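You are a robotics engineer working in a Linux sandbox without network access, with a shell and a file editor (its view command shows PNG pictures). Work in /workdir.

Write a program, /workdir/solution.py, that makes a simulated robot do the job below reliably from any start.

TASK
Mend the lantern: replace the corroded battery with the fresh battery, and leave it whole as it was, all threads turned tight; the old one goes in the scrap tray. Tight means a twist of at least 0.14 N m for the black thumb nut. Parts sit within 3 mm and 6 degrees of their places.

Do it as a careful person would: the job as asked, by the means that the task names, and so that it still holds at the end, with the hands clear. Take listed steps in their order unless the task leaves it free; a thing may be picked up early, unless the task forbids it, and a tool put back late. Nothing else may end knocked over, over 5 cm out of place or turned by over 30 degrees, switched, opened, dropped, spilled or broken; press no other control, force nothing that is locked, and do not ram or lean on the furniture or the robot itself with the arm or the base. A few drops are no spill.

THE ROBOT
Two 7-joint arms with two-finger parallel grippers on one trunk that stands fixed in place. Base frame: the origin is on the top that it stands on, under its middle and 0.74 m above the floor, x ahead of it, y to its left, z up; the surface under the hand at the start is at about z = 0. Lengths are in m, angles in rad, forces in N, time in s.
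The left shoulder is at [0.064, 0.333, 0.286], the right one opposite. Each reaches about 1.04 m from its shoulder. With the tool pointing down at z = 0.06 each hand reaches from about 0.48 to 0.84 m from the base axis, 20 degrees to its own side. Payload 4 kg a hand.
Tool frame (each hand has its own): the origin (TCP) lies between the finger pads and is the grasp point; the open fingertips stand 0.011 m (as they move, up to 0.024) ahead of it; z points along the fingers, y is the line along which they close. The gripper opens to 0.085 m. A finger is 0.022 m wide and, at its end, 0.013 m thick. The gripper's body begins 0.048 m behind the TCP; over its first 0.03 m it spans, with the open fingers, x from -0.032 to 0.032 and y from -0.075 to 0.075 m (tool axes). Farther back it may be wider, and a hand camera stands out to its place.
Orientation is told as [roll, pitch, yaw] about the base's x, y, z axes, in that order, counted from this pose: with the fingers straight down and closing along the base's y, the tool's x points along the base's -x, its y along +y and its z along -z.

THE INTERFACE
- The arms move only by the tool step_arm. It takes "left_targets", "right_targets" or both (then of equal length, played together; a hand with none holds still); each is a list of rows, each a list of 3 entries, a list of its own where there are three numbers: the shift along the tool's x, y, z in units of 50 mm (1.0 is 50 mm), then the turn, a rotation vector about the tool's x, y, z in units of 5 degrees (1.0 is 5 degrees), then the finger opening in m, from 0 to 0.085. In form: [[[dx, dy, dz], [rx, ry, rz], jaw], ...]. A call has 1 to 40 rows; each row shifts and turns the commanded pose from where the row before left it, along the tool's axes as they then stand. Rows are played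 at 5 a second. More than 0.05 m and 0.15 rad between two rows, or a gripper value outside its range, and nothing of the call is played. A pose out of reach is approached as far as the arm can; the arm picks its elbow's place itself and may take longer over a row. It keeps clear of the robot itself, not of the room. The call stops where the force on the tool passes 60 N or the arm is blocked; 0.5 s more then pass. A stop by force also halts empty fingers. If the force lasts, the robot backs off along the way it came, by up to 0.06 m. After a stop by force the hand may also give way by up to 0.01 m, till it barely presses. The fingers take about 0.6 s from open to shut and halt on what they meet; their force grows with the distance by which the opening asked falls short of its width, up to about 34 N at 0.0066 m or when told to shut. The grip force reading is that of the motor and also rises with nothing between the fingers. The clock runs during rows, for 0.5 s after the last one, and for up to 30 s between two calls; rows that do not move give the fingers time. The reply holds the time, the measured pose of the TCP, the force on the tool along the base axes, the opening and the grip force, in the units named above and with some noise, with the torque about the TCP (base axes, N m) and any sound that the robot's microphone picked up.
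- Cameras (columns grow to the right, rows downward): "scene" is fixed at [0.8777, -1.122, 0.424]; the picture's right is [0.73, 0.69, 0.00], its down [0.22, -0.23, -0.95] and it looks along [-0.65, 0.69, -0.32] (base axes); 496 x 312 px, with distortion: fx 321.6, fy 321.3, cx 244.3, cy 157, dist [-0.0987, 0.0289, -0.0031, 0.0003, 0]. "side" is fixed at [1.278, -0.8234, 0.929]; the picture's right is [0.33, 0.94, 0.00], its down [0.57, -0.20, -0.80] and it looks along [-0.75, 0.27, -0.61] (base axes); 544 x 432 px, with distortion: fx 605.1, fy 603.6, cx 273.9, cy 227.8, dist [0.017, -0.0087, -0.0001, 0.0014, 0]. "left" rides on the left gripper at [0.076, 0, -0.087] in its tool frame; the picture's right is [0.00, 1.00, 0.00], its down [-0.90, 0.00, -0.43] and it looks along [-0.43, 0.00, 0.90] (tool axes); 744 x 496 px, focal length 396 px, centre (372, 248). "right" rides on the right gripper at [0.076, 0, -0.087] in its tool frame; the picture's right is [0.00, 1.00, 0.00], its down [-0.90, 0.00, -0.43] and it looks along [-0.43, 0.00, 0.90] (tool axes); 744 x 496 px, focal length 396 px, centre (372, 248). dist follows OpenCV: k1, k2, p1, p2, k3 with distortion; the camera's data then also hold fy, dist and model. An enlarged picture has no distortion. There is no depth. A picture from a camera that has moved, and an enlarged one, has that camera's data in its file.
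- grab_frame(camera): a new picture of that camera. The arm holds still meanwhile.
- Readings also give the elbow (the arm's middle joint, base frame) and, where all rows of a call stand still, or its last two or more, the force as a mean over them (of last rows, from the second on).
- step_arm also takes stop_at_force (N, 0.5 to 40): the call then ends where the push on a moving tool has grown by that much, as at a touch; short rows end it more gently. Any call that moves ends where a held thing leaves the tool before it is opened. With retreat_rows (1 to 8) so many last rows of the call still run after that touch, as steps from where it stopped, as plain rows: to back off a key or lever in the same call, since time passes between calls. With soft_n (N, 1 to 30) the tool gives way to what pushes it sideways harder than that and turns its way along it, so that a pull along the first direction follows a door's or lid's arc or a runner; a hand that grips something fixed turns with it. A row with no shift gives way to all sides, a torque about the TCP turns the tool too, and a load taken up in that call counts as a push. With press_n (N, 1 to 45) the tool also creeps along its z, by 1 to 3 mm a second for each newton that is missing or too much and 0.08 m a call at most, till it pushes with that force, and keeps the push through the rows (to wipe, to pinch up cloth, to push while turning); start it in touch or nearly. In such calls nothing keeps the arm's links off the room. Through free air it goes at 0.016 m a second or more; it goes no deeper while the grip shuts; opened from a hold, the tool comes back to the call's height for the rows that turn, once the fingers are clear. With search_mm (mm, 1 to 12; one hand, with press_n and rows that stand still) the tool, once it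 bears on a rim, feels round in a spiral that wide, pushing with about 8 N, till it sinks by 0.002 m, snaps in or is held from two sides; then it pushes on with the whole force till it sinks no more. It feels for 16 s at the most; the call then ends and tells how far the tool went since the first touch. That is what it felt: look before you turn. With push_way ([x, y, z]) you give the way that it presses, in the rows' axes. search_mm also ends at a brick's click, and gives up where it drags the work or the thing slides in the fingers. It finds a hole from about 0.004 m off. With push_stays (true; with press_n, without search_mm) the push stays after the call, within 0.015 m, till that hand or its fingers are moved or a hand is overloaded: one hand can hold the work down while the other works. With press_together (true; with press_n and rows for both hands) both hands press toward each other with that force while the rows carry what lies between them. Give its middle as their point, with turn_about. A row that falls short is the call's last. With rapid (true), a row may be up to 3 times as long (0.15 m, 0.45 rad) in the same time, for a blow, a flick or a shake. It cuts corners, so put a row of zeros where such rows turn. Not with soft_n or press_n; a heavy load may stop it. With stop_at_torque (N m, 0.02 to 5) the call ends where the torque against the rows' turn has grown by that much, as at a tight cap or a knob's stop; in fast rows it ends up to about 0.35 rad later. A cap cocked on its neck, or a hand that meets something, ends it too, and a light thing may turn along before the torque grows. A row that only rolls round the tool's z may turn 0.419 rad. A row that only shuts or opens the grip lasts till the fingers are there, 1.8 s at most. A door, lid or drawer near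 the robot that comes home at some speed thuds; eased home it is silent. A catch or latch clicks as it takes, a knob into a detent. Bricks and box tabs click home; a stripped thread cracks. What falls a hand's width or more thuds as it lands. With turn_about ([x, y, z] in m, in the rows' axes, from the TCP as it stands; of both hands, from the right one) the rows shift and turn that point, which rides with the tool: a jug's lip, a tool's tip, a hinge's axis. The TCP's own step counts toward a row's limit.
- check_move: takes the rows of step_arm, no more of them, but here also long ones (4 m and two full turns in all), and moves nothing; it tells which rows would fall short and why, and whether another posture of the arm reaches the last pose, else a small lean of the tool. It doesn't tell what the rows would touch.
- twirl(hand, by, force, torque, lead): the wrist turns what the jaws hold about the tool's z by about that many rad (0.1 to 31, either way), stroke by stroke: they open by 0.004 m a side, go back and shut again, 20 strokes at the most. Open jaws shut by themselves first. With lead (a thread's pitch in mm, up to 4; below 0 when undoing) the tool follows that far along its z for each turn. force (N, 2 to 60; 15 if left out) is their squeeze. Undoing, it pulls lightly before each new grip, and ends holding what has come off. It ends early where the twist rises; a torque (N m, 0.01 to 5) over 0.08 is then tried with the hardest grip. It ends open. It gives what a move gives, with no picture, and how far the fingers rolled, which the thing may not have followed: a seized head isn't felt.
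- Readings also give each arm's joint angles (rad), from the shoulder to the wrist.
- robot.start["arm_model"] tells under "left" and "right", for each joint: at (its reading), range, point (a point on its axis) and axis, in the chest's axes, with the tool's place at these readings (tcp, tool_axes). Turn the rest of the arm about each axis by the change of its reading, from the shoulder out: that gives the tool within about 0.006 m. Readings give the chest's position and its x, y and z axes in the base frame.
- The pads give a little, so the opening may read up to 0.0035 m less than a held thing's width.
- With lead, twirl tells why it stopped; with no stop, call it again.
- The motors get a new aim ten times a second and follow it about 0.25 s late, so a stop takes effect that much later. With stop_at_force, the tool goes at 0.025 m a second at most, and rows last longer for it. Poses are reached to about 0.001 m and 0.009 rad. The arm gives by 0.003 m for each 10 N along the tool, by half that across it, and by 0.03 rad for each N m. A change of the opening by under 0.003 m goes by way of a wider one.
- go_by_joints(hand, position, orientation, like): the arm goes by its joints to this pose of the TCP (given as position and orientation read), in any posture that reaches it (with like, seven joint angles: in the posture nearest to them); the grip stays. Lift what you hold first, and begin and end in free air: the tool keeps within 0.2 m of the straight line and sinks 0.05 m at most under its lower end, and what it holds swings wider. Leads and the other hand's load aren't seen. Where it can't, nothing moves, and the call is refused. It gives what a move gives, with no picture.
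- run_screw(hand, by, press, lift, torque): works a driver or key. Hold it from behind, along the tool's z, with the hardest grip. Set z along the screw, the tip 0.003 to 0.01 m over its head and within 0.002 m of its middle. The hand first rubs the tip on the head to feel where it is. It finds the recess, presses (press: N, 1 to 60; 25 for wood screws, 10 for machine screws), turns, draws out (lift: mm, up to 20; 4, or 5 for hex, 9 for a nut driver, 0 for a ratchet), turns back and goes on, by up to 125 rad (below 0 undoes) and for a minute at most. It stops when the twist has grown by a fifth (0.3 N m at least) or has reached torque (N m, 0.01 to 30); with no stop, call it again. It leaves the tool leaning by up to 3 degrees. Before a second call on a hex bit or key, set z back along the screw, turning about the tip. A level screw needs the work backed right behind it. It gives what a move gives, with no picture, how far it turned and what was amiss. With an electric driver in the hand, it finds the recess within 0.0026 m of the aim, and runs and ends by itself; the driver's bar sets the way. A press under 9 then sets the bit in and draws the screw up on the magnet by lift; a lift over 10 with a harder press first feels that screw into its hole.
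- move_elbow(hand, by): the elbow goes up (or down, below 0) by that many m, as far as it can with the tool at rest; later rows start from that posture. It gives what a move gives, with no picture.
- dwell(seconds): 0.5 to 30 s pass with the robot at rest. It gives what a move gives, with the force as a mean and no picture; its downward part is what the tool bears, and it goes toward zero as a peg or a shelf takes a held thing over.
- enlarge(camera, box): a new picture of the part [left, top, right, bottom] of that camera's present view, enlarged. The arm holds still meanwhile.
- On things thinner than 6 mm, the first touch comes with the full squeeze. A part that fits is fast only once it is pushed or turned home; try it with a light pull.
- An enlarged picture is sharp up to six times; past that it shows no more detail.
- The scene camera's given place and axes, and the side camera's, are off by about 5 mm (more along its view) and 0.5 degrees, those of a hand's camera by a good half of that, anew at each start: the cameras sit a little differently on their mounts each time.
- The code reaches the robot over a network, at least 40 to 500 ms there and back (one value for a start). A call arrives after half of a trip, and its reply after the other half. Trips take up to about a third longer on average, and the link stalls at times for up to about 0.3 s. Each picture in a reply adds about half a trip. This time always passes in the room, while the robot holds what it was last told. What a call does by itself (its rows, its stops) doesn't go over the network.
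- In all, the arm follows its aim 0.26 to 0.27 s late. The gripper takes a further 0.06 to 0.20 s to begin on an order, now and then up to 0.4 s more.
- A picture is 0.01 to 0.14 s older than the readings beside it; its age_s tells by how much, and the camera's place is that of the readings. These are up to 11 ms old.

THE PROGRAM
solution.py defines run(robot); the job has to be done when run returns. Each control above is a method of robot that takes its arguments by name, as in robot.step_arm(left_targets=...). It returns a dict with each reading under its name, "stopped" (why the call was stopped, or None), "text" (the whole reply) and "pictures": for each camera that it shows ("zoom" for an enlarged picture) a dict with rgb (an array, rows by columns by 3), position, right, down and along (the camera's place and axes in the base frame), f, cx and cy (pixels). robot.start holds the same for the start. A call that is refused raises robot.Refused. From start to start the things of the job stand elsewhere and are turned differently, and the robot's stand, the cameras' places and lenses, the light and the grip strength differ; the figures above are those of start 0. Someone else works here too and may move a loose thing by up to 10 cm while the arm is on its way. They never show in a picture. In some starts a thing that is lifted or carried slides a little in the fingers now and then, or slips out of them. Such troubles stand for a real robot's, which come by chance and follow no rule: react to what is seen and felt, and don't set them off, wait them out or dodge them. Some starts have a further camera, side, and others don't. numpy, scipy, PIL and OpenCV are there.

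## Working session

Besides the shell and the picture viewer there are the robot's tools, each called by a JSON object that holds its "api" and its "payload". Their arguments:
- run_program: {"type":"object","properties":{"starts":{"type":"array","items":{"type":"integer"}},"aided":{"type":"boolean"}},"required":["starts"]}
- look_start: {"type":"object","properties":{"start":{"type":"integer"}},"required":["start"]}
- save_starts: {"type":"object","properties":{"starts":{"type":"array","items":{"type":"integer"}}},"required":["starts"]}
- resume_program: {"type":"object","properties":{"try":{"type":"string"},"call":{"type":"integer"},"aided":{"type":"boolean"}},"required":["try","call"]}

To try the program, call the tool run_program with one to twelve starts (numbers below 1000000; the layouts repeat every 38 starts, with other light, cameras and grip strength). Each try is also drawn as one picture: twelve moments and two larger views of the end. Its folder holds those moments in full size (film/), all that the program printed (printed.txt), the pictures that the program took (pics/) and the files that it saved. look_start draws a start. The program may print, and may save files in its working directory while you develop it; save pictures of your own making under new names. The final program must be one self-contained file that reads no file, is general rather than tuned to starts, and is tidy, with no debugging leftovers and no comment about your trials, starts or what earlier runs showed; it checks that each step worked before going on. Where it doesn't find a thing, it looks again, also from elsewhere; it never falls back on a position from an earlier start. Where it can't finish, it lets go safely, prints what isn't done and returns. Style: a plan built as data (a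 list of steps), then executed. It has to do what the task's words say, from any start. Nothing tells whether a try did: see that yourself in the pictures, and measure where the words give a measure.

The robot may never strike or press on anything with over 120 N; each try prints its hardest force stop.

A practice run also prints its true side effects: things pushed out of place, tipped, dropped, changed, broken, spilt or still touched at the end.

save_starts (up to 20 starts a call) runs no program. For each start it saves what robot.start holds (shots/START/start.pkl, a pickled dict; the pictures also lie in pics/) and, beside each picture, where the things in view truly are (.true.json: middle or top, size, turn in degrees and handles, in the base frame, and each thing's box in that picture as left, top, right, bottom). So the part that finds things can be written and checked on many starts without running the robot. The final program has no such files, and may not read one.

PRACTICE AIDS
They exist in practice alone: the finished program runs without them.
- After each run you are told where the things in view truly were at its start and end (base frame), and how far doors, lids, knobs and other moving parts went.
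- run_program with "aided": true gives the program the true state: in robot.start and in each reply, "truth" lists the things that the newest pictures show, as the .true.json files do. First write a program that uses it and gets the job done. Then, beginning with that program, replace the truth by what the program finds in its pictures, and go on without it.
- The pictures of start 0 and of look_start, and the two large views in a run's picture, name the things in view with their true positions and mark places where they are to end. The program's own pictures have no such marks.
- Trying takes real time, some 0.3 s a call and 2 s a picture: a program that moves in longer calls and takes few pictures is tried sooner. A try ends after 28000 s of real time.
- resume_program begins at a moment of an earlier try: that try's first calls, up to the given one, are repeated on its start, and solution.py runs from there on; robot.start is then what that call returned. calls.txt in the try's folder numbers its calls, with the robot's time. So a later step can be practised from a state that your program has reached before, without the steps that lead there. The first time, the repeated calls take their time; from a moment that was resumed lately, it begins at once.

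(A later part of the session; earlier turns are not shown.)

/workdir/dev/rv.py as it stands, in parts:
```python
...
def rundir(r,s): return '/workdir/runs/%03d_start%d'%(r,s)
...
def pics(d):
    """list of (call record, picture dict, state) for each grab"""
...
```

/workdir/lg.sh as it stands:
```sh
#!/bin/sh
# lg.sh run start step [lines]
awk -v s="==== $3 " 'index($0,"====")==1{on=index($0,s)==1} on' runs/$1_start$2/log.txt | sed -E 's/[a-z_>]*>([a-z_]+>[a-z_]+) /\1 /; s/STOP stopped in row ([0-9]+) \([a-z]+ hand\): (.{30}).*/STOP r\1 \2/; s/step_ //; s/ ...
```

```bash
cd /workdir; cat src/c_vision.py; cat build.sh; cat dev/tail.py
```

```text
# ---------------------------------------------------------------- finding things in pictures

FLAT = np.array([0.03, 0.03, 1e-5, 1e-5, 1e-5, 0.5])
ASKEW = np.array([0.02, 0.02, 0.02, 0.2, 0.2, 0.5])
IN_HAND = np.array([0.001, 0.0003, 0.003, 0.005, 0.05, 0.05])
ROUND_IN_HAND = np.array([0.0005, 0.0003, 0.003, 1e-4, 1e-4, 1e-4])
MOUNT_PLAY = np.array([0.003, 0.003, 0.004, 0.006, 0.006, 0.006])


def tone(rgb, colour):
    """A value that is higher on a thing of that colour than beside it, by about 1 at a clear edge."""
    r, g, b = np.moveaxis(np.log(rgb + np.float32(10)), -1, 0)
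    if colour == "red":
        return ramp(r - g, 0.4, 0.8)
    if colour == "blue":
        return ramp(b - r, 0.25, 0.6)
    if colour == "green":
        return ramp(g - r, 0.2, 0.5)
    if colour == "yellow":
        return ramp(g - b, 0.45, 0.9) * ramp(r - g, 0.75, 0.55) * ramp(r - g, -0.1, 0.05)
    if colour == "paper":
        return 4 * g + 8 * np.clip(r - b, -0.3, 0.3)
    if colour == "glass":
        return np.where(np.abs(b - r) < 0.3, 35 * (b - r), np.nan)
    if colour == "dark":
        return 2 * np.maximum(4.9 - np.maximum(np.maximum(r, g), b), 0) * ramp(np.abs(r - b), 0.7, 0.25)
    return np.minimum(np.minimum(r, g), b) * {"light": 5, "any": 4, "glint": 12, "shade": -12}[colour]


def contrast(inside, outside, colour):
    step = np.nan_to_num(inside - outside)
    return np.clip(np.abs(step) if colour == "any" else step, -0.5, 1)


class View:
    """One picture, with the hand that took it blanked out. The camera sits off its given pose by `mount`."""

    def __init__(self, picture, arms=(), given=None, mount=None, fingers=()):
        self.rgb, self.arms, self.given = picture["rgb"], list(arms), given
        self.trued, self.mount = mount is not None, np.eye(4) if mount is None else mount
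        if given is None:
            self.given = np.eye(4)
            self.given[:3] = np.column_stack([picture[key] for key in ("right", "down", "along", "position")])
        self.focal = picture["f"], picture.get("fy", picture["f"])
        self.centre = picture["cx"], picture["cy"]
        self.distortion = picture.get("dist")
        blank = np.zeros(self.rgb.shape[:2], np.uint8)
        for block in fingers:
            pixels = self.project(block.grid(0.01))
            pixels = pixels[pixels[:, 0] > -1e4].astype(np.int32)
            if len(pixels) > 2:
                cv2.fillConvexPoly(blank, cv2.convexHull(pixels), 1)
        self.blank = cv2.dilate(blank, np.ones((13, 13), np.uint8)) > 0

    @property
    def pose(self):
        return self.given @ self.mount

    @property
    def eye(self):
        return self.pose[:3, 3]

    def project(self, points):
        local = carry(inverse(self.pose), points)
        depth = np.maximum(local[..., 2], 1e-3)
        x, y, valid = local[..., 0] / depth, local[..., 1] / depth, depth > 0.02
        if self.distortion is not None:
            k1, k2, p1, p2, k3 = self.distortion
            r2 = x * x + y * y
            k = 1 + r2 * (k1 + r2 * (k2 + r2 * k3))
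            x, y = x * k + 2 * p1 * x * y + p2 * (r2 + 2 * x * x), y * k + p1 * (r2 + 2 * y * y) + 2 * p2 * x * y
            valid &= r2 < 1.6
        pixels = np.stack([x * self.focal[0] + self.centre[0] - 0.5, y * self.focal[1] + self.centre[1] - 0.5], -1)
        return np.where(valid[..., None], pixels, -1e4)

    def read(self, image, pixels):
        """The image's values at these pixels; not a number outside it or on the hand."""
        column, row = np.moveaxis(np.rint(pixels).astype(np.int32), -1, 0)
        inside = (column >= 0) & (column < image.shape[1]) & (row >= 0) & (row < image.shape[0])
        column, row = column * inside, row * inside
        return np.where(inside & ~self.blank[row, column], image[row, column], np.nan)

    def shows(self, points, blocks=()):
        """Which of these points are in the picture with nothing in front of them."""
        towards = self.eye - points
        lifted = points + 0.003 * towards / np.linalg.norm(towards, axis=1)[:, None]
        return ((self.read(self.blank, self.project(points)) == 0)
                & ~hidden(list(blocks) + self.arms, self.eye, lifted, 0.0005))


def outline(block, eye, count):
    """The block's outline as seen from an eye (or from many), in the block's axes.

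    Gives points, and the directions out of the outline and along it.
    """
    if block.lying:
        return flank_outline(block, eye, count)
    points, outward = block.ring(count)
    top, foot = points + block.half[2] * UP, points - block.half[2] * UP - block.taper * outward
    facing = ((eye[..., None, :] - top) * (2 * block.half[2] * outward - block.taper * UP)).sum(-1) > 0
    return np.where((facing == (eye[..., 2:] > 0))[..., None], foot, top), outward, np.cross(outward, UP)


def flank_outline(block, eye, count):
    """The outline of a cylinder seen from the side: two lines and two arcs."""
    x, y, z = np.split(eye, 3, -1)
    run, (radius, _, half) = np.linspace(-0.75, 0.75, count // 4), block.half
    toward, spread = np.arctan2(y, x), np.arccos(radius / np.maximum(np.hypot(x, y), radius))
    angles = np.concatenate([toward + side * spread + 0 * run for side in (-1, 1)]
                            + [toward + PI * (side * z > half) + run * spread for side in (-1, 1)], -1)
    radial = np.stack([np.cos(angles), np.sin(angles), 0 * angles], -1)
    ends = np.repeat([0, 0, -1, 1], len(run))[:, None]
    heights = half * (ends + np.r_[run, run, 0 * run, 0 * run][:, None])
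    return radius * radial + heights * UP, np.where(ends, ends * UP, radial), np.where(ends, np.cross(radial, UP), UP)


def edges(view, block, cover, reach):
    """Where the picture has edges near the block's outline.

    Gives points of the outline, how far off the edge is (pixels; not a number if there is none) and how many pixels
    it comes nearer for each metre that the point moves.
    """
    size = block.half[:2].sum() * view.focal[0] / np.linalg.norm(view.eye - block.pose[:3, 3])
    points, *ways = outline(block, block.local(view.eye), int(np.clip(size / 2, 12, 72)))
    points = carry(block.pose, points)
    shown = view.shows(points, [other for other in cover if block.distance(other.pose[:3, 3]) > 0])
    points, (outward, along) = points[shown], (way[shown] @ block.pose[:3, :3].T for way in ways)
    if not len(points):
        return points, np.zeros(0), points
    pixels = view.project(points)
    slope = np.stack([view.project(points + 1e-5 * axis) - pixels for axis in np.eye(3)], -1) / 1e-5
    along = np.einsum("nij,nj->ni", slope, along)
    normal = np.c_[-along[:, 1], along[:, 0]] / np.linalg.norm(along, axis=1)[:, None]
    normal *= np.sign(np.einsum("ni,nij,nj->n", normal, slope, outward))[:, None]
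    steps = np.arange(-reach - 3, reach + 4)
    line = (pixels[:, None] + steps[:, None] * normal[:, None]).astype(np.float32)
    beside = (along / np.linalg.norm(along, axis=1)[:, None])[:, None].astype(np.float32)
    rgb = np.mean([cv2.remap(view.rgb, line + side * beside, None, cv2.INTER_LINEAR, borderMode=cv2.BORDER_REPLICATE)
                   for side in (-1, 0, 1)], 0)
    value = tone(rgb, block.colour) + view.read(view.blank, line)
    inside, outside = value[:, 1:-5] + value[:, 2:-4], value[:, 4:-2] + value[:, 5:-1]
    strength = contrast(inside / 2, outside / 2, block.colour)
    sharpness = np.linalg.norm(rgb[:, 2:-4] - rgb[:, 4:-2], axis=2)
    merit = (strength + 0.2 * sharpness / (sharpness.max(1)[:, None] + 1)) * (1 - 0.4 * np.abs(steps[3:-3]) / reach)
    best, each = merit.argmax(1), np.arange(len(points))
    window = rgb[each[:, None], best[:, None] + np.arange(7)]
    inner, outer = window[:, :2].mean(1), window[:, 5:].mean(1)
    share = np.einsum("nkc,nc->nk", window[:, 1:6] - outer[:, None], inner - outer)
    share = np.clip(share / (((inner - outer) ** 2).sum(1)[:, None] + 1), 0, 1)
    off = np.where(strength[each, best] > 0.3, steps[best + 3] - 2.5 + share.sum(1), np.nan)
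    return points, off, np.einsum("ni,nij->nj", normal, slope)


def leverage(pose, points, pull):
    """How the pixel offsets answer to a small shift and turn of a frame that carries the points."""
    local = pull @ pose[:3, :3]
    return np.c_[local, np.cross(carry(inverse(pose), points), local)]


class Match:
    """A model fitted to the edges in some views, starting from a guess that is off by about `play` (level axes).

    If the camera that took the views has not been trued up, its mount is fitted as well.
    """

    def __init__(self, blocks, guess, views, cover, play=FLAT, reaches=(14, 8, 4, 3)):
        views, loose = [copy.copy(view) for view in views], not views[0].trued
        level = frame(guess[:3, 3], heading(guess))
        self.pose, self.mount, lie = level, views[0].mount, inverse(level) @ guess
        spins = all(block.round and not block.lying for block in placed(blocks, lie))
        stiffness = 1 / np.r_[play[:5], 1e-5 if spins else play[5], MOUNT_PLAY] ** 2
        for reach in reaches:
            model = placed(blocks, self.pose @ lie)
            rows, offs = [np.zeros((0, 12))], [np.zeros(0)]
            for view, block in itertools.product(views, model):
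                if block.colour:
                    points, off, pull = edges(view, block, model + cover, reach)
                    rows.append(np.c_[leverage(self.pose, points, pull), -leverage(view.pose, points, pull) * loose])
                    offs.append(off)
            rows, offs = np.vstack(rows), np.concatenate(offs)
            self.shown = len(offs)
            rows, offs = rows[np.isfinite(offs)], offs[np.isfinite(offs)]
            drift = np.r_[untwist(inverse(level) @ self.pose), untwist(self.mount) * loose]
            change = np.zeros(12)
            for width in np.array([1, 0.5, 0.3, 0.2]) * reach:
                weights = 1 / (1 + ((offs - rows @ change) / width) ** 2) ** 2
                firmness = rows.T * weights @ rows + np.diag(stiffness)
                change = np.linalg.solve(firmness, rows.T @ (weights * offs) - stiffness * drift)
            self.pose, self.mount = self.pose @ twist(change[:6]), self.mount @ twist(change[6:])
            for view in views:
                view.mount = view.mount @ twist(change[6:])
        self.pose = self.pose @ lie
        self.hits = int((np.abs(offs - rows @ change) < 1.5).sum())
        self.share = self.hits / max(self.shown, 1)
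        self.worth = self.hits * self.share
        self.doubt = np.sqrt(np.diag(np.linalg.inv(firmness[:6, :6])))

    @property
    def good(self):
        return self.share > 0.5 and self.hits >= 10 and self.doubt[:2].max() < 0.002

    @property
    def clear(self):
        """Good enough to be believed where the thing was not expected."""
        return self.good and self.share > 0.62 and self.worth > 14

    @property
    def absent(self):
        """The views show the place, but not the thing."""
        return self.shown >= 20 and self.share < 0.35


def main_block(blocks):
    """The block by which a model is looked for: the largest, then highest, of those with a plain outline."""
    return max((block for block in blocks if block.colour not in (None, "paper", "glint")),
               key=lambda block: np.round([block.half[0] * block.half[1], block.bounds[1, 2]], 5).tolist())


def candidates(blocks, views, places, grain, count=5):
    """The poses, level at some of these places, in which the model's main outline matches the views best."""
    block = main_block(blocks)
    span = 2 * PI if block.pose[2, 2] < 0.9 else PI
    turns = 1 if block.round and not block.lying else int(span * np.hypot(*block.half[:2]) / grain) + 1
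    images = [cv2.blur(tone(view.rgb, block.colour), (3, 3)) for view in views]

    def score(yaw, spots, points):
        turned, total = block.placed(frame(yaw=yaw)), np.zeros(len(spots))
        for view, image in zip(views, images):
            edge, outward, _ = outline(turned, turned.local(view.eye - spots), points)
            inside, outside = (view.read(image, view.project(carry(turned.pose, edge + side * grain * outward)
                                                             + spots[:, None])) for side in (-0.8, 0.8))
            total += contrast(inside, outside, block.colour).mean(1)
        return total

    found = []
    for yaw in np.arange(turns) * span / turns:
        spots = places[np.argsort(-score(yaw, places, 12 if block.lying else 10))[:max(60, len(places) // 30)]]
        found += zip(-score(yaw, spots, 48), spots.tolist(), [yaw] * len(spots))
    poses = []
    for _, spot, yaw in sorted(found)[:1500]:
        if len(poses) < count and all(np.linalg.norm(pose[:3, 3] - spot) > 2.5 * grain
                                      or abs(np.sin(heading(pose) - yaw)) > 0.4 for pose in poses):
            poses.append(frame(spot, yaw))
    return poses


def lattice(middle, reach, spacing):
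    line = np.arange(-reach, reach + 1e-6, spacing)
    return np.array([(x, y, 0) for x in line for y in line]) + middle
#!/bin/sh
# build.sh            -> dev/sol.py only
# build.sh dev [upto] [from] [run folder]  -> solution.py with the harness
# build.sh final      -> clean solution.py
cd /workdir
cat src/*.py > dev/sol.py
if [ "$1" = dev ]; then
  cat dev/sol.py dev/tail.py > solution.py
  echo "_UPTO, _FROM, _CK = ${2:-99}, ${3:-0}, '${4:-}'" >> solution.py
  echo "_DROPS = ${DROPS:-None}" >> solution.py
fi
if [ "$1" = final ]; then cp dev/sol.py solution.py; fi


# ================================================================ development harness
import json, os, pickle, sys, time, traceback, zlib
cv2.setNumThreads(1)
_LOG = open("log.txt", "a", buffering=1)
_JS = open("log.jsonl", "a", buffering=1)
_TRUE = {"lantern": "red lantern body", "tray": "scrap tray", "leaflet": "leaflet", "fresh battery": "fresh battery",
         "corroded battery": "corroded battery", "bar": "yellow hold-down bar", "deck": "white lamp deck",
         "globe": "clear lantern globe", "hood": "red lantern hood", "first nut": "black thumb nut", "second nut": "black thumb nut"}
_S = dict(n=0, t=0.0, truth=[], pic=0, match=None, cpu=time.process_time())


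def _log(*a):
    print(*a, file=_LOG)


def _where():
    return ">".join(f.name for f in traceback.extract_stack()[:-2] if f.filename == __file__ and not f.name.startswith("_")
                    and f.name not in ("run", "attempt", "play", "line", "f", "<module>", "<genexpr>"))[-70:]


class _Rec:
    def __init__(s, r):
        s._r, s.start, s.Refused = r, r.start, r.Refused
        _S["truth"] = r.start.get("truth", [])

    def __getattr__(s, n):
        def f(**k):
            t0, cpu = time.time(), time.process_time() - _S["cpu"]
            _S["n"] += 1
            try:
                r = getattr(s._r, n)(**k)
            except s.Refused as e:
                _log("%4d REFUSED %s %s %s" % (_S["n"], n, _where(), str(e)[:200]))
                raise
            finally:
                _S["cpu"] = time.process_time()
            _S["t"] = r.get("time", _S["t"])
            if r.get("pictures") and "truth" in r:
                _S["truth"] = r["truth"]
            side = k.get("hand") or k.get("camera") or ("left" if "left_targets" in k else "right")
            text = "%4d t%.0f %s %s %s" % (_S["n"], _S["t"], n[:5], side[0], _where())
            if n == "grab_frame":
                _S["pic"] += 1
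                text += " pic%d" % _S["pic"]
            else:
                text += " (%.4f %.4f %.4f) y%.2f w%.4f F(%.1f %.1f %.1f)" % (
                    *r[side + "_position"], r[side + "_orientation"][2], r[side + "_grip_width"],
                    *r.get(side + "_mean force", r[side + "_contact_force"]))
                if r.get("stopped"):
                    text += " STOP " + str(r["stopped"])[:110]
                extra = [l for l in r["text"].splitlines() if not l.startswith(("left", "right", "time", "chest", "truth", "head"))]
                if extra and not r.get("stopped"):
                    text += " | " + " ".join(extra)[:200]
            _log(text + (" cpu%.1f" % cpu if cpu > 1 else ""))
            _JS.write(json.dumps(dict(n=_S["n"], call=n, args=k, real=time.time() - t0, where=_where(),
                                      reply={a: b for a, b in r.items() if a != "pictures"}),
                                 default=lambda o: np.asarray(o).tolist()) + "\n")
            return r
        return f


def _error(thing, pose):
    ts = [t for t in _S["truth"] if t["name"] == _TRUE[thing.name] and "foot_top_z" in t]
    if not ts or pose is None:
        return "(%.4f %.4f %.4f) %.1f" % (*pose[:3, 3], np.degrees(heading(pose))) if pose is not None else "None"
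    t = min(ts, key=lambda t: np.linalg.norm(t["centre"][:2] - pose[:2, 3]))
    if thing.name == "leaflet":
        pose = pose @ frame((-0.137, 0.0735, 0))
    off = (pose[:3, 3] - [*t["centre"][:2], t["foot_top_z"][0]]) * 1000
    if thing.name == "bar":
        pose = pose @ frame(yaw=PI / 2)
    turn = (np.degrees(heading(pose)) - t["yaw"] + 90) % 180 - 90
    flip = abs(wrap(heading(pose) - np.radians(t["yaw"]))) > PI / 2
    return "ERR(%.1f %.1f %.1f) %.1f%s tilt %s/%.1f" % (*off, 0 if thing.round else turn, "F" * int(flip), t["tilt"],
                                                         np.degrees(np.arccos(min(pose[2, 2], 1))))


def _stats(m):
    return "None" if m is None else "%s %d/%d doubt %.1f" % ("good" if m.good else "BAD", m.hits, m.shown, m.doubt[:2].max() * 1000)


def _patch(cls, name, after):
    old = getattr(cls, name)

    def _new(*a, **k):
        r = old(*a, **k)
        after(r, *a, **k)
        return r
    setattr(cls, name, _new)


_patch(Match, "__init__", lambda r, m, *a, **k: _S.update(match=m) if sys._getframe(2).f_code.co_name.startswith("sight") else
       _log("       confirm", _stats(m), np.round(untwist(inverse(a[1]) @ m.pose) * 1000, 1)) if sys._getframe(2).f_code.co_name == "confirm" else
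       _log("       match", _stats(m), np.round(untwist(m.mount) * 1000, 1)) if sys._getframe(2).f_code.co_name in ("calibrate",) else None)
_patch(Scene, "sight", lambda r, s, t, *a, **k: _log("       sight", t.name, _stats(r), _error(t, t.pose)))
_patch(Scene, "sight_held", lambda r, s, t, *a, **k: _log("       held", t.name, r.good, _stats(r), _error(t, t.pose),
       "in hand", np.round(t.place[:3, 3] * 1000, 1) if t.held else ""))
_patch(Scene, "search", lambda r, s, t, *a, **k: _log("       search", t.name, _stats(r), _error(t, r.pose) if r else ""))


class _Pickler(pickle.Pickler):
    def persistent_id(s, o):
        if isinstance(o, _Rec):
            return "robot"
        for name in ("LANTERN", "HOOD", "DECK", "GLOBE", "NUT", "BAR", "FRESH", "CORRODED", "TRAY", "LEAFLET", "FLOOR", "UNEXPLORED"):
            if o is globals().get(name):
                return name
        if isinstance(o, type) and globals().get(o.__name__) is o:
            return o.__name__
        if isinstance(o, np.ndarray) and o.dtype == np.uint8 and o.ndim == 3:
            return ("rgb", o.shape)
        if isinstance(o, np.ndarray) and o.dtype == bool and o.ndim == 2 and o.size > 1e5:
            return ("blank", o.shape, zlib.compress(o.tobytes()))


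def _load(path, robot):
    class U(pickle.Unpickler):
        def persistent_load(s, name):
            if name[0] == "blank":
                return np.frombuffer(zlib.decompress(name[2]), bool).reshape(name[1])
            return robot if name == "robot" else np.zeros(name[1], np.uint8) if isinstance(name, tuple) else globals()[name]
    return U(open(path, "rb")).load()


def _traced(index, words, step):
    def _step(job, *a):
        _log("==== %d %s (call %d)" % (index, words, _S["n"]))
        if not os.path.exists("ck%02d.pkl" % index):
            _Pickler(open("ck%02d.pkl" % index, "wb")).dump(job)
        try:
            step(job, *a)
        except Trouble as e:
            _log("!!!! TROUBLE", e, [(f.name, f.lineno) for f in traceback.extract_tb(sys.exc_info()[2])][1:])
            raise
        finally:
            _S["job"] = job
    return _step


_INJ = dict(left=None, thing=None, done=set())
_RNG = np.random.default_rng()


def _inject_setup(chance, only):
    line, swing, take = Arm.line, Arm.swing, Job.take

    def _take(job, thing, *a):
        key = (thing.name, thing.base is None)
        _INJ["left"] = None
        if key not in _INJ["done"] and _RNG.random() < chance and (not only or thing.name in only):
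            _INJ.update(left=_RNG.uniform(0.015, 0.4) if thing.base is not None else _RNG.uniform(0.015, 0.6), thing=thing)
        _INJ["done"].add(key)
        return take(job, thing, *a)

    def _drop(arm, poses):
        thing, jaw = _INJ["thing"], arm.jaw
        _INJ["left"] = None
        rows = [arm.row(*np.split(untwist(inverse(one) @ other), 2)) for one, other in zip(poses, poses[1:])]
        for row in rows[1:]:
            row[2] = thing.width + 0.005
        _log("#### INJECT", thing.name, "at", np.round((poses[2] @ thing.place)[:3, 3], 3), "speed %.2f" % (apart(*poses[:2])[0] * 5),
             "from lantern %.2f" % np.hypot(*(poses[2] - _S["J"].lantern.pose)[:2, 3]))
        arm.play(rows)
        arm.jaw = thing.width + 0.005
        arm.play(arm.still(2))
        arm.grip(jaw)
        raise Trouble("INJECTED %s" % thing.name)

    def _line(arm, goal, step=0.02, **k):
        d = apart(arm.pose, goal)[0]
        if _INJ["left"] is not None and _INJ["thing"].base is arm and d > 0.012:
            if _INJ["left"] < d:
                _INJ["left"], share = None, _INJ["left"] / d
                start, ds = arm.pose, min(step / d, 0.3)
                share = min(share, 1 - 3 * ds)
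                line(arm, between(start, goal, share), step, **k)
                _drop(arm, [between(start, goal, share + i * ds) for i in range(4)])
            _INJ["left"] -= d
        return line(arm, goal, step, **k)

    def _swing(arm, goal):
        if _INJ["left"] is not None and _INJ["thing"].base is arm:
            d, angle = apart(arm.pose, arm.chain.forward(goal)[0])
            if _INJ["left"] < d:
                start, ds = arm.joints, min(0.022 / d, 0.08 / max(angle, 0.01), 0.3)
                share = min(_INJ["left"] / d, 1 - 3 * ds)
                _INJ["left"] = None
                swing(arm, start + share * (goal - start))
                _drop(arm, [arm.chain.forward(start + (share + i * ds) * (goal - start))[0] for i in range(4)])
            _INJ["left"] -= d
        return swing(arm, goal)

    Arm.line, Arm.swing, Job.take = _line, _swing, _take
    _patch(Job, "__init__", lambda r, job, *a: _S.update(J=job))
    _patch(Scene, "trace", lambda r, s, t, *a: _log("       trace", t.name, r, _error(t, t.pose), t.base and t.base.name,
           [(np.round(q["centre"], 3).tolist(), q["tilt"]) for q in _S["truth"] if q["name"] == _TRUE[t.name] and "tilt" in q]))


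_run = run


def run(robot):
    global PLAN, Job
    t0, robot = time.time(), _Rec(robot)
    PLAN = [(words, _traced(i, words, step), *a) for i, (words, step, *a) in enumerate(PLAN)][_FROM:_UPTO]
    if _DROPS:
        _inject_setup(*_DROPS)
    if _CK:
        job = _load("/workdir/runs/%s/ck%02d.pkl" % (_CK, _FROM), robot)
        reply = robot.dwell(seconds=0.5)
        for arm in job.scene.arms:
            arm.note(reply)
        _S["J"] = job
        real, Job = Job, lambda _: job
    try:
        _run(robot)
    except Exception:
        _log(traceback.format_exc())
        print(traceback.format_exc()[-900:])
    if "job" in _S:
        if _CK:
            Job = real
        _Pickler(open("ckend.pkl", "wb")).dump(_S["job"])
    print("sim %.0f real %.0f cpu %.0f calls %d pics %d" % (_S["t"], time.time() - t0, time.process_time(), _S["n"], _S["pic"]))
```

```bash
cd /workdir; ./lg.sh 33 132 10 60 | cut -c1-200; echo ......; ./lg.sh 33 132 13 70 | cut -c1-200
```

```text
......awk: fatal: cannot open file `runs/33_start132/log.txt' for reading: No such file or directory
awk: fatal: cannot open file `runs/33_start132/log.txt' for reading: No such file or directory
```

```bash
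cd /workdir; cat dev/p1.py dev/ck.py; cat dev/held.py | head -60
```

```text
from ck import *
ims=[]
for a in sys.argv[2:]:
    s,n=a.split(':'); P={x[0]['n']:x for x in pics(rundir(int(sys.argv[1]),int(s)))}
    im=view(P[int(n)]).rgb.copy(); cv2.putText(im,a,(5,25),0,0.8,(255,0,0),2); ims.append(im)
show(ims,2,600)
from mkworld import *
import sol
from sol import *
np.set_printoptions(suppress=True,linewidth=200,precision=3)
def ck(run,s,k): return loadck(rundir(run,s)+'/ck%s.pkl'%(k if k=='end' else '%02d'%k))
def names(j,arm,*but):
    s=j.scene; idle=s.other(arm)
    out=[t.name+str(i) for t in s.things.values() if t.known and not any(b in (arm,*but) for b in t.bearers) for i,_ in enumerate(t.blocks)]
    return out+['stand%d'%i for i in range(len(s.stand))]+['wall']+['idle%d'%i for i in range(4)]
def why(j,arm,pose,hand,*but):
    q=arm.chain.solve(pose); sp=arm.chain.span(pose)
    if q is None: return 'noIK span %.3f roll %.2f'%(sp,wrap(heading(pose)-arm.chain.bearing(pose[:3,3])))
    g=gaps(j.planner.obstacles(arm,*but),arm.balls(q,hand)); N=names(j,arm,*but)
    return 'span %.3f q7 %.2f post %s '%(sp,q[6],j.planner.posture(arm,pose) is not None)+' '.join('%s %.3f'%(N[i],g[i]) for i in np.argsort(g)[:2])
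def whyaccess(j,t):
    for _,arm,grip in j.planner.holds(t,t.base):
        tool=t.pose@grip; but=(t,t.base) if t.base is j.lantern else (t,)
        print(t.name,arm.side,t.pose[:3,3],why(j,arm,tool,hand_balls(t.opening),*but),'|',why(j,arm,hover(tool,t.base),hand_balls(t.opening),*but))
from rv import *
import re
def heldpics(run,s,name):
    d=rundir(run,s); P=pics(d); byn={c['n']:(c,p,st) for c,p,st in P}
    out=[]; n=None
    for l in open(d+'/log.txt'):
        m=re.match(r'\s*(\d+) t\d+ grab',l)
        if m: n=int(m.group(1))
        if l.strip().startswith('held '+name): out.append((byn[n],l.strip()))
    return out
if __name__=='__main__':
    ims=[]
    for s in (4,5,7,12,1,3):
        H=heldpics(25,s,'first nut' if s!=12 else 'second nut')
        for x,l in H[:3:2]:
            v=view(x); print(s,x[0]['n'],l)
            ims.append(v.rgb[170:330,252:492].copy())
    show(ims,4,w=400)
```

```bash
cd /workdir; ./lg.sh 033 132 10 60 | cut -c1-180 | grep -v "go_by"; echo ......; ./lg.sh 033 132 13 62 | cut -c1-180| grep -v "go_by"
```

```text
==== 10 take out the bar (call 263)
 264 t926 J r move>swing (0.3177 -0.2999 0.2505) y-0.95 w0.0439 F(-0.1 -0.4 -0.9)
       sight lantern good 157/165 doubt 0.1 ERR(-0.2 0.9 0.0) -0.3 tilt 0/0.0
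       sight bar good 35/35 doubt 0.3 ERR(-0.7 0.5 0.0) -0.2F tilt 0/0.0
 266 t928 r reach_for>grip (0.3177 -0.2999 0.2505) y-0.95 w0.0260 F(0.1 0.1 -0.1)
 267 t935 r take>reach_for (0.3171 -0.2995 0.1058) y-0.94 w0.0260 F(0.7 0.2 -0.6)
       sight lantern good 172/212 doubt 0.1 ERR(0.1 0.1 0.0) -0.3 tilt 0/0.0
       sight bar good 70/70 doubt 0.1 ERR(-0.4 -0.3 0.0) -0.1F tilt 0/0.0
 269 t936 r reach_for>settle (0.3181 -0.2996 0.1058) y-0.94 w0.0260 F(0.6 0.8 -0.6)
 270 t938 r take>reach_for (0.3194 -0.2991 0.0777) y-0.94 w0.0260 F(-0.1 0.1 -0.2)
       sight lantern good 162/194 doubt 0.0 ERR(-0.1 0.0 0.0) -0.4 tilt 0/0.0
       sight bar good 64/71 doubt 0.1 ERR(-0.5 -0.3 0.0) -0.1F tilt 0/0.0
 272 t940 r reach_for>settle (0.3171 -0.3003 0.0787) y-0.94 w0.0260 F(0.0 0.9 -0.6)
 273 t941 r reach_for>settle (0.3184 -0.3004 0.0785) y-0.95 w0.0260 F(0.8 0.0 -0.1)
 274 t942 r take>grip (0.3184 -0.3005 0.0784) y-0.94 w0.0161 F(-0.2 0.0 0.1)
 275 t944 r pick_up>take (0.3180 -0.3006 0.0995) y-0.94 w0.0161 F(0.2 0.0 0.7)
 276 t948 r take>go (0.3175 -0.3008 0.2508) y-0.94 w0.0161 F(0.0 -0.2 -0.4)
       held bar True good 46/46 doubt 0.2 ERR(-0.3 0.3 0.6) -0.1F tilt 0/0.6 in hand [28.3 -0.1 26.4]
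 278 t955 J r move>swing (0.2145 -0.2041 0.1387) y-0.96 w0.0161 F(0.1 1.5 -1.0) cpu4.6
 279 t958 J r move>swing (0.1425 -0.0830 0.1387) y-1.14 w0.0161 F(0.0 0.4 -0.2)
 280 t964 J r move>swing (0.0781 0.1320 0.1500) y-2.45 w0.0161 F(-0.6 -0.5 0.6)
       held bar True good 46/46 doubt 0.2 ERR(-0.2 0.2 -0.5) -0.5F tilt 0/1.1 in hand [28.  -0.2 26.9]
 282 t969 r set_down>go (0.0782 0.1306 0.0568) y-2.46 w0.0161 F(-0.2 0.2 -0.8)
 283 t973 r set_down>touch (0.0775 0.1324 0.0268) y-2.46 w0.0161 F(0.1 0.3 0.5) STOP r17 the force on the tool changed 
 284 t974 r release>grip (0.0777 0.1316 0.0269) y-2.46 w0.0263 F(0.1 0.1 0.1)
 285 t977 r release>go (0.0778 0.1311 0.0666) y-2.46 w0.0263 F(0.4 -0.4 -0.5)
 286 t980 r release>go (0.0765 0.1310 0.1506) y-2.46 w0.0263 F(1.4 -0.1 -0.2)
......
==== 13 put back the bar (call 349)
 350 t1130 r move>grip (0.3235 -0.2597 0.2481) y0.62 w0.0439 F(0.3 -0.1 0.2)
 351 t1134 J r move>swing (0.2550 -0.2582 0.1875) y2.09 w0.0439 F(-0.3 1.1 -0.3)
       sight lantern good 137/152 doubt 0.1 ERR(-0.4 -0.8 0.0) -0.2 tilt 0/0.0
 353 t1145 J r move>swing (0.1448 -0.0839 0.1602) y2.88 w0.0439 F(-0.8 0.5 0.5) cpu7.5
 354 t1148 J r move>swing (0.0784 0.1329 0.1498) y-2.46 w0.0439 F(-0.1 -1.1 -0.1)
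       sight bar good 41/42 doubt 0.3 ERR(0.2 0.0 -0.0) 0.2F tilt 0/0.0
 356 t1150 r reach_for>grip (0.0781 0.1331 0.1501) y-2.46 w0.0259 F(-0.0 0.0 0.0)
 357 t1154 r take>reach_for (0.0782 0.1329 0.0537) y-2.45 w0.0259 F(-0.9 -0.1 0.5)
       sight bar good 69/70 doubt 0.1 ERR(-0.0 0.3 -0.0) 0.2F tilt 0/0.0
 359 t1157 r take>reach_for (0.0787 0.1319 0.0259) y-2.46 w0.0259 F(0.4 -0.2 -0.3)
       sight bar good 70/72 doubt 0.1 ERR(-0.2 0.4 0.0) 0.2F tilt 0/0.0
 361 t1158 r reach_for>settle (0.0778 0.1321 0.0264) y-2.46 w0.0259 F(-1.3 1.1 0.0)
 362 t1159 r take>grip (0.0778 0.1322 0.0267) y-2.46 w0.0159 F(0.0 -0.1 0.1)
 363 t1163 r take>go (0.0778 0.1330 0.1511) y-2.46 w0.0159 F(-0.1 -0.6 0.5)
       held bar False BAD 22/51 doubt 0.9 ERR(5.0 4.0 54.4) -0.8F tilt 35/0.0 in hand [28.5  0.  26.8]
 365 t1171 J r move>swing (0.1426 -0.0835 0.1393) y-1.14 w0.0159 F(-0.4 1.0 -0.5) cpu2.0
 366 t1175 J r move>swing (0.3164 -0.3005 0.2502) y-0.95 w0.0159 F(0.3 0.0 0.1)
       held bar False BAD 22/51 doubt 0.9 ERR(-4.2 4.7 54.4) -0.1F tilt 35/0.2 in hand [28.5  0.  26.8]
       confirm good 105/109 doubt 0.2 [ 0.8  0.7  0.  -0.  -0.  -2.4]
 368 t1182 r insert>go (0.3169 -0.3003 0.1365) y-0.95 w0.0159 F(0.3 0.9 -0.4) STOP r26 the force on the tool changed 
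!!!! TROUBLE stopped in row 26 (right hand): the force on the tool changed by as much as was asked; the commanded pose now lies on the row's line, as 
 369 t1187 r recover>lift_clear (0.3169 -0.3007 0.2490) y-0.95 w0.0159 F(-0.8 -0.5 -0.2)
==== 13 put back the bar (call 369)
 370 t1197 J r move>swing (0.2556 -0.1892 0.1879) y-2.51 w0.0159 F(-0.4 0.0 -1.1) cpu2.7
       sight lantern good 117/144 doubt 0.2 ERR(0.3 0.1 0.0) -0.7 tilt 0/0.0
 372 t1205 J r move>swing (0.3143 -0.2981 0.2497) y-0.98 w0.0159 F(-0.1 0.4 -0.1) cpu1.2
       held bar False BAD 26/55 doubt 1.0 ERR(-2.5 4.7 52.0) 0.0F tilt 33/0.2 in hand [28.5  0.  26.8]
       confirm good 98/115 doubt 0.1 [-0.7  0.4 -0.  -0.  -0.   2.4]
 374 t1211 r insert>go (0.3135 -0.2976 0.1376) y-0.97 w0.0159 F(-0.9 0.1 0.6) STOP r24 the force on the tool changed 
!!!! TROUBLE stopped in row 24 (right hand): the force on the tool changed by as much as was asked; the commanded pose now lies on the row's line, as 
 375 t1216 r recover>lift_clear (0.3137 -0.2983 0.2512) y-0.97 w0.0159 F(0.7 -0.1 0.6)
==== 13 put back the bar (call 375)
 376 t1226 J r move>swing (0.2541 -0.1868 0.1879) y-2.50 w0.0159 F(-0.6 0.5 0.4) cpu2.6
       search lantern good 115/143 doubt 0.2 ERR(0.1 -0.3 -0.0) -0.4 tilt 0/0.0
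       sight lantern good 111/144 doubt 0.2 ERR(0.2 -0.3 0.0) -0.4 tilt 0/0.0
 378 t1235 J r move>swing (0.3101 -0.2969 0.2500) y-1.01 w0.0159 F(0.3 0.2 -1.1) cpu2.6
       held bar False BAD 24/53 doubt 0.9 ERR(-3.1 4.1 52.2) -0.5F tilt 33/0.2 in hand [28.5  0.  26.8]
       confirm good 99/108 doubt 0.2 [ 0.1  0.3 -0.  -0.  -0.   2.6]
 380 t1242 r insert>go (0.3098 -0.2965 0.1368) y-1.01 w0.0159 F(-0.6 -0.2 -0.3) STOP r25 the force on the tool changed 
!!!! TROUBLE stopped in row 25 (right hand): the force on the tool changed by as much as was asked; the commanded pose now lies on the row's line, as 
 381 t1247 r recover>lift_clear (0.3111 -0.2962 0.2501) y-1.01 w0.0159 F(0.3 -0.2 -0.1)
==== 13 put back the bar (call 381)
 382 t1256 J r move>swing (0.2512 -0.1852 0.1881) y-2.49 w0.0159 F(0.5 -0.1 0.5) cpu2.5
       search lantern good 109/144 doubt 0.2 ERR(0.8 0.4 0.0) -0.6 tilt 0/0.0
       sight lantern good 109/144 doubt 0.2 ERR(0.8 0.4 0.0) -0.6 tilt 0/0.0
 384 t1266 J r move>swing (0.3099 -0.2956 0.2504) y-1.01 w0.0159 F(0.4 0.0 0.6) cpu2.4
       held bar False BAD 21/54 doubt 1.0 ERR(-3.2 4.6 51.6) -0.8F tilt 33/0.1 in hand [28.5  0.  26.8]
       confirm good 98/107 doubt 0.2 [-0.6  0.5  0.  -0.  -0.   2. ]
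 386 t1272 r insert>go (0.3094 -0.2955 0.1373) y-1.00 w0.0159 F(-0.3 0.2 0.1) STOP r25 the force on the tool changed 
!!!! TROUBLE stopped in row 25 (right hand): the force on the tool changed by as much as was asked; the commanded pose now lies on the row's line, as 
 387 t1277 r recover>lift_clear (0.3100 -0.2950 0.2498) y-1.00 w0.0159 F(-0.6 -0.1 -0.7)
==== 13 put back the bar (call 387)
 388 t1286 J r move>swing (0.2513 -0.1848 0.1879) y-2.49 w0.0159 F(0.3 0.5 0.8) cpu2.4
       sight lantern good 115/143 doubt 0.2 ERR(-0.5 -0.6 0.0) -0.5 tilt 0/0.0
 390 t1294 J r move>swing (0.3074 -0.2949 0.2501) y-1.03 w0.0159 F(0.3 0.5 -0.8) cpu1.0
       held bar False BAD 22/51 doubt 0.9 ERR(-3.3 5.5 53.3) -0.6F tilt 34/0.3 in hand [28.5  0.  26.8]
       confirm good 98/107 doubt 0.2 [ 0.7  0.4  0.  -0.  -0.   4.1]
 392 t1300 r insert>go (0.3076 -0.2950 0.1358) y-1.03 w0.0159 F(-0.1 0.0 0.1) STOP r26 the force on the tool changed 
!!!! TROUBLE stopped in row 26 (right hand): the force on the tool changed by as much as was asked; the commanded pose now lies on the row's line, as 
 393 t1306 r recover>lift_clear (0.3083 -0.2949 0.2512) y-1.03 w0.0159 F(-0.1 0.0 0.7)
==== 13 put back the bar (call 393)
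```

```bash
cd /workdir; grep -h "held " runs/0{28,29,30,31,32,33}_start*/log.txt | awk '{n=$2; if($3!="True"&&$3!="False"){n=$2" "$3; ok=$4}else ok=$3; c[n" "ok]++} END{for(k in c) print k, c[k]}' | sort; grep -H "held .*False" runs/0{28,29,30,31,32,33}_start*/log.txt | grep -v 033_start132 | cut -c1-150 | sed 's/runs\///; s/\/log.txt: */ /' | head -40
cd dev; cat > /tmp/b1.py <<'E'
from ck import *
P={x[0]['n']:x for x in pics(rundir(33,132))}
for n in (360,364,367):
    c=P[n][0]
    print([t for t in c['reply']['truth'] if 'bar' in t['name']], c['reply']['right_position'])
E
PYTHONPATH=. python /tmp/b1.py; cat rv.py
```

```text
TROUBLE stopped (right 4
TROUBLE stopped in 3
bar False 10
bar True 251
corroded battery False 1
corroded battery True 114
deck True 279
first nut False 12
first nut True 243
fresh battery False 3
fresh battery True 181
globe True 263
hood True 269
lantern True 91
second nut False 8
second nut True 242
t1014 go_by l 1
t1017 step_ r 1
t1033 step_ r 1
t1059 step_ r 1
t1066 step_ r 1
t1117 step_ r 1
t1146 step_ r 1
t1163 step_ r 1
t1175 step_ l 1
t1176 go_by r 1
t1183 step_ l 1
t1263 step_ r 1
t1293 step_ l 1
t1391 step_ r 1
t1394 step_ r 1
t1404 step_ l 1
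t1612 step_ r 1
t1924 step_ r 1
t445 step_ r 1
t631 go_by r 1
t668 step_ r 1
t691 go_by r 1
t733 go_by l 1
t759 go_by r 1
t913 step_ r 1
t931 step_ r 1
t966 step_ r 1
028_start48 held second nut False BAD 8/29 doubt 0.5 ERR(0.4 3.0 4.0) 0.0 tilt 0/0.3 in hand [-0.3  0.  21.8]
028_start50 held first nut False BAD 14/30 doubt 0.5 ERR(1.0 3.2 4.3) 0.0 tilt 0/0.1 in hand [-0.2  0.2 22.8]
029_start51 held first nut False BAD 12/28 doubt 0.5 ERR(-0.9 2.8 0.7) 0.0F tilt 1/0.3 in hand [-0.1  0.  26.9]
029_start51 held first nut False BAD 12/28 doubt 0.5 ERR(2.7 -0.3 0.7) 0.0F tilt 0/0.2 in hand [-0.1  0.  26.9]
029_start66 held corroded battery False BAD 35/72 doubt 0.5 ERR(0.3 0.2 0.0) -0.1 tilt 0/0.5 in hand [20.7  0.  34.3]
030_start106 held fresh battery False BAD 42/86 doubt 0.2 ERR(-0.8 0.4 0.8) 0.0 tilt 0/0.6 in hand [ 4.7 -0.2 54.5]
030_start87 held fresh battery False BAD 45/107 doubt 0.3 ERR(1.1 0.9 0.7) -0.4 tilt 1/0.5 in hand [ 4.9  0.4 54.3]
030_start95 held first nut False BAD 12/28 doubt 0.5 ERR(-2.7 -2.9 0.6) 0.0 tilt 1/0.4 in hand [ 0.1  0.  27.7]
030_start95 held first nut False BAD 12/28 doubt 0.5 ERR(-0.1 3.7 0.2) 0.0 tilt 0/0.2 in hand [ 0.1  0.  27.7]
030_start97 held first nut False BAD 12/30 doubt 0.5 ERR(-3.4 1.5 1.3) 0.0F tilt 0/0.3 in hand [ 0.1  0.  26.7]
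030_start97 held first nut False BAD 12/30 doubt 0.5 ERR(4.0 -2.1 1.1) 0.0F tilt 0/0.3 in hand [ 0.1  0.  26.7]
031_start112 held first nut False BAD 15/31 doubt 0.5 ERR(-2.0 0.4 1.8) 0.0 tilt 0/0.3 in hand [-0.1  0.  26.2]
031_start112 held first nut False BAD 14/31 doubt 0.5 ERR(2.9 -0.0 1.8) 0.0 tilt 0/0.1 in hand [-0.1  0.  26.2]
031_start117 held first nut False BAD 12/29 doubt 0.5 ERR(1.7 1.3 4.6) 0.0F tilt 0/0.1 in hand [-0.2  0.  21.5]
032_start118 held first nut False BAD 13/32 doubt 0.5 ERR(-1.2 2.7 0.6) 0.0F tilt 0/0.2 in hand [ 0.1  0.  27.1]
032_start118 held first nut False BAD 12/32 doubt 0.5 ERR(3.0 0.1 0.6) 0.0F tilt 0/0.2 in hand [ 0.1  0.  27.1]
032_start122 held second nut False BAD 7/16 doubt 0.3 ERR(5.9 6.0 11.3) 0.0 tilt 0/84.9 in hand [-8.   0.  31.2]
032_start122 held second nut False BAD 12/32 doubt 0.3 ERR(-2.5 0.6 7.3) 0.0 tilt 85/0.0 in hand [-8.   0.  31.2]
032_start122 held second nut False BAD 12/32 doubt 0.5 ERR(0.0 0.7 0.0) 0.0 tilt 0/0.1 in hand [ 6.2 -0.1 32. ]
032_start123 held second nut False BAD 12/30 doubt 0.5 ERR(-1.5 2.1 0.9) 0.0F tilt 0/0.0 in hand [ 0.   0.  26.9]
033_start126 held second nut False BAD 13/29 doubt 0.5 ERR(1.4 3.0 4.6) 0.0 tilt 0/0.3 in hand [-0.2  0.  24.2]
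033_start127 held second nut False BAD 12/31 doubt 0.5 ERR(-0.9 3.5 -0.4) 0.0F tilt 1/0.2 in hand [-0.2  0.  26.4]
033_start127 held second nut False BAD 12/31 doubt 0.5 ERR(-0.4 3.9 -0.7) 0.0F tilt 1/0.3 in hand [-0.2  0.  26.4]
033_start134 held fresh battery False BAD 24/73 doubt 0.8 ERR(-0.2 0.1 0.5) 0.5 tilt 0/0.3 in hand [20.7 -0.1 33.9]
"""Views from a run's folder."""
import sys,os
os.environ['OMP_NUM_THREADS']='1'; os.environ['OPENBLAS_NUM_THREADS']='1'
sys.path.insert(0,'/workdir/dev')
from vt import *
import json,glob,geo,time
from PIL import Image
def rundir(r,s): return '/workdir/runs/%03d_start%d'%(r,s)
def calls(d): return [json.loads(l) for l in open(d+'/log.jsonl')]
def pics(d):
    """list of (call record, picture dict, state) for each grab"""
    C=calls(d); F=sorted(f for f in glob.glob(d+'/pics/*.png') if not os.path.basename(f).startswith('000'))
    st=dict(geo.load(int(d.split('start')[1])%38)); out=[]; k=0
    for c in C:
        st.update(c['reply'])
        if c['call']=='grab_frame':
            p=json.load(open(F[k][:-3]+'json')); p={a:(np.array(b) if isinstance(b,list) else b) for a,b in p.items()}
            p['rgb']=np.array(Image.open(F[k]).convert('RGB')); k+=1
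            out.append((c,p,dict(st)))
    return out
def view(x,mount=np.eye(4)):
    c,p,st=x; cam=c['args']['camera']
    if cam not in('left','right'): return View(p)
    return View(p,(),toolpose(st,cam)@LENS,mount,[b.placed(toolpose(st,cam)) for b in fingers(st[cam+"_grip_width"])])
def true(x,name,k=0):
    t=[t for t in x[2]['truth'] if name in t['name'] and 'foot_top_z' in t]
    if len(t)<=k: return None
    t=t[k]; return frame((*t['centre'][:2],t['foot_top_z'][0]),np.radians(t['yaw']))
def anytrue(P,name):
    return next((true(x,name) for x in P if true(x,name) is not None),None)Traceback (most recent call last):
  File "/tmp/b1.py", line 1, in <module>
    from ck import *
  File "/workdir/dev/ck.py", line 1, in <module>
    from mkworld import *
  File "/workdir/dev/mkworld.py", line 1, in <module>
    from rv import *
  File "/workdir/dev/rv.py", line 5, in <module>
    from vt import *
  File "/workdir/dev/vt.py", line 2, in <module>
    from sol import *
  File "/workdir/dev/sol.py", line 8, in <module>
    import cv2
ModuleNotFoundError: No module named 'cv2'
```

```bash
cd /workdir/dev; cp /tmp/b1.py b1.py; python b1.py; python p1.py 33 132:360 132:364
```

```text
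Traceback (most recent call last):
  File "/workdir/dev/b1.py", line 5, in <module>
    print([t for t in c['reply']['truth'] if 'bar' in t['name']], c['reply']['right_position'])
                                                                  ~~~~~~~~~~^^^^^^^^^^^^^^^^^^
KeyError: 'right_position'
```

View /workdir/dev/pics/t.png

```text
The path /workdir/dev/pics/t.png does not exist. Please provide a valid path.
```

```bash
cd /workdir/dev; sed -i "s/, c\['reply'\]\['right_position'\]/, P[n][2]['right_position']/" b1.py; python b1.py; grep -n "def show" -A8 vt.py
```

```text
[{'name': 'yellow hold-down bar', 'centre': [0.1, 0.15, 0.007], 'size': [0.016, 0.086, 0.014], 'yaw': -51.0, 'tilt': 0, 'foot_top_z': [0.0, 0.014]}] [0.0787, 0.1319, 0.0259]
[{'name': 'yellow hold-down bar', 'centre': [0.095, 0.147, 0.101], 'size': [0.016, 0.086, 0.014], 'yaw': -50.0, 'tilt': 35, 'foot_top_z': [0.07, 0.131]}] [0.0778, 0.133, 0.1511]
[{'name': 'yellow hold-down bar', 'centre': [0.304, -0.282, 0.2], 'size': [0.016, 0.086, 0.014], 'yaw': 36.0, 'tilt': 35, 'foot_top_z': [0.169, 0.231]}] [0.3164, -0.3005, 0.2502]
26:def show(ims,cols,w=620,f='/workdir/pics/t.png'):
27-    ims=[cv2.resize(i,(w,w*2//3),interpolation=cv2.INTER_AREA) for i in ims]
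28-    while len(ims)%cols: ims.append(ims[0]*0)
29-    cv2.imwrite(f,np.vstack([np.hstack(ims[i:i+cols]) for i in range(0,len(ims),cols)])[...,::-1])
30-def fmt(P,ref=None):
31-    if ref is None: return '(%.4f %.4f %.4f) %.1f'%(*P[:3,3],np.degrees(heading(P)))
32-    e=untwist(inverse(ref)@P); return 'd(%.1f %.1f %.1f mm, %.1f %.1f %.1f deg)'%(*(e[:3]*1000),*np.degrees(e[3:]))
33-def sizes(view_list,blocks,cover=()):
34-    """mean outward offset (mm) per block and per side"""
```

View /workdir/pics/t.png

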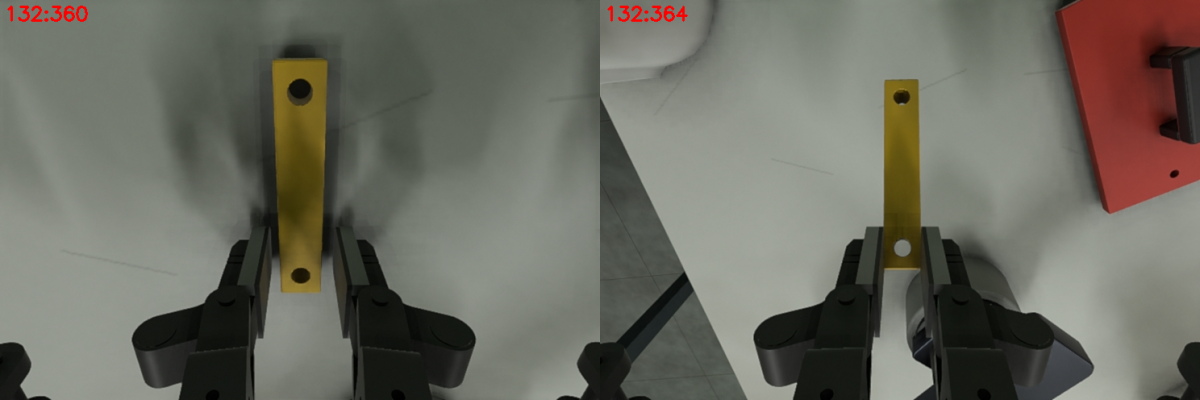

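```bash
cd /workdir; grep -n "TROUBLE\|INJECT\|====" runs/033_start130/log.txt | tail -22 | cut -c1-150; grep -n -B14 -m1 "do not get round the hood" runs/033_start130/log.txt | cut -c1-220
```

```text
438:==== 12 put in the fresh battery (call 318)
510:==== 13 put back the bar (call 373)
553:==== 14 put back the deck (call 404)
566:!!!! TROUBLE the deck has moved [('put_in', 1900), ('bring', 1746), ('pick_up', 1661), ('_take', 2174), ('take', 1613), ('reach_for', 1598), ('exp
568:==== 14 put back the deck (call 413)
649:==== 15 put back the globe (call 477)
691:==== 16 put back the hood (call 507)
707:!!!! TROUBLE the fingers do not get round the hood [('put_in', 1900), ('bring', 1746), ('pick_up', 1661), ('_take', 2174), ('take', 1613), ('reach
709:==== 16 put back the hood (call 519)
724:!!!! TROUBLE the fingers do not get round the hood [('put_in', 1900), ('bring', 1746), ('pick_up', 1661), ('_take', 2174), ('take', 1613), ('reach
726:==== 16 put back the hood (call 530)
741:!!!! TROUBLE the fingers do not get round the hood [('put_in', 1900), ('bring', 1746), ('pick_up', 1661), ('_take', 2174), ('take', 1613), ('reach
743:==== 16 put back the hood (call 541)
758:!!!! TROUBLE the fingers do not get round the hood [('put_in', 1900), ('bring', 1746), ('pick_up', 1661), ('_take', 2174), ('take', 1613), ('reach
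760:==== 16 put back the hood (call 552)
775:!!!! TROUBLE the fingers do not get round the hood [('put_in', 1900), ('bring', 1746), ('pick_up', 1661), ('_take', 2174), ('take', 1613), ('reach
777:==== 16 put back the hood (call 563)
794:!!!! TROUBLE the fingers do not get round the hood [('put_in', 1900), ('bring', 1746), ('pick_up', 1661), ('_take', 2174), ('take', 1613), ('reach
796:==== 16 put back the hood (call 575)
812:!!!! TROUBLE the fingers do not get round the hood [('put_in', 1900), ('bring', 1746), ('pick_up', 1661), ('_take', 2174), ('take', 1613), ('reach
814:==== 16 put back the hood (call 586)
831:!!!! TROUBLE the fingers do not get round the hood [('put_in', 1900), ('bring', 1746), ('pick_up', 1661), ('_take', 2174), ('take', 1613), ('reach
693- 509 t1388 go_by r put_in>bring>look_at>close_views>travel>move>swing (0.3531 -0.2876 0.1918) y-2.99 w0.0436 F(0.5 0.3 0.2)
694- 510 t1388 grab_ r put_in>bring>look_at>close_views>view pic115
695-       sight lantern good 194/236 doubt 0.1 ERR(-0.4 -0.1 -0.0) 0.2 tilt 0/0.0
696- 511 t1393 go_by r put_in>bring>pick_up>take>reach_for>hover_over>travel>move>swing (0.4525 -0.3932 0.2198) y-2.17 w0.0436 F(-0.1 0.0 -0.3)
697- 512 t1395 go_by r put_in>bring>pick_up>take>reach_for>hover_over>travel>move>swing (0.4522 -0.3932 0.1498) y-2.17 w0.0436 F(-1.2 0.4 -0.1)
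698- 513 t1395 grab_ r put_in>bring>pick_up>take>reach_for>hover_over>view pic116
699-       sight hood good 92/93 doubt 0.1 ERR(-0.1 0.3 -0.0) 0.0F tilt 0/0.0
700- 514 t1396 step_ r put_in>bring>pick_up>take>reach_for>grip (0.4531 -0.3926 0.1501) y-2.17 w0.0397 F(-0.0 -0.1 0.0)
701- 515 t1400 step_ r put_in>bring>pick_up>take>reach_for (0.4531 -0.3936 0.0839) y-2.17 w0.0397 F(0.6 0.4 0.4)
702- 516 t1400 grab_ r put_in>bring>pick_up>take>reach_for>view pic117
703-       sight hood good 87/93 doubt 0.1 ERR(0.1 0.0 -0.0) -0.0F tilt 0/0.0
704- 517 t1402 step_ r put_in>bring>pick_up>take>reach_for (0.4544 -0.3925 0.0593) y-2.17 w0.0400 F(0.4 0.2 1.1) STOP stopped in row 7 (right hand): the force on the tool changed by as much as was asked; the commanded po
705- 518 t1402 grab_ r put_in>bring>pick_up>take>reach_for>view pic118
706-       sight hood good 90/100 doubt 0.1 ERR(0.2 0.1 0.0) -0.0F tilt 0/0.0
707:!!!! TROUBLE the fingers do not get round the hood [('put_in', 1900), ('bring', 1746), ('pick_up', 1661), ('_take', 2174), ('take', 1613), ('reach_for', 1597)]
```

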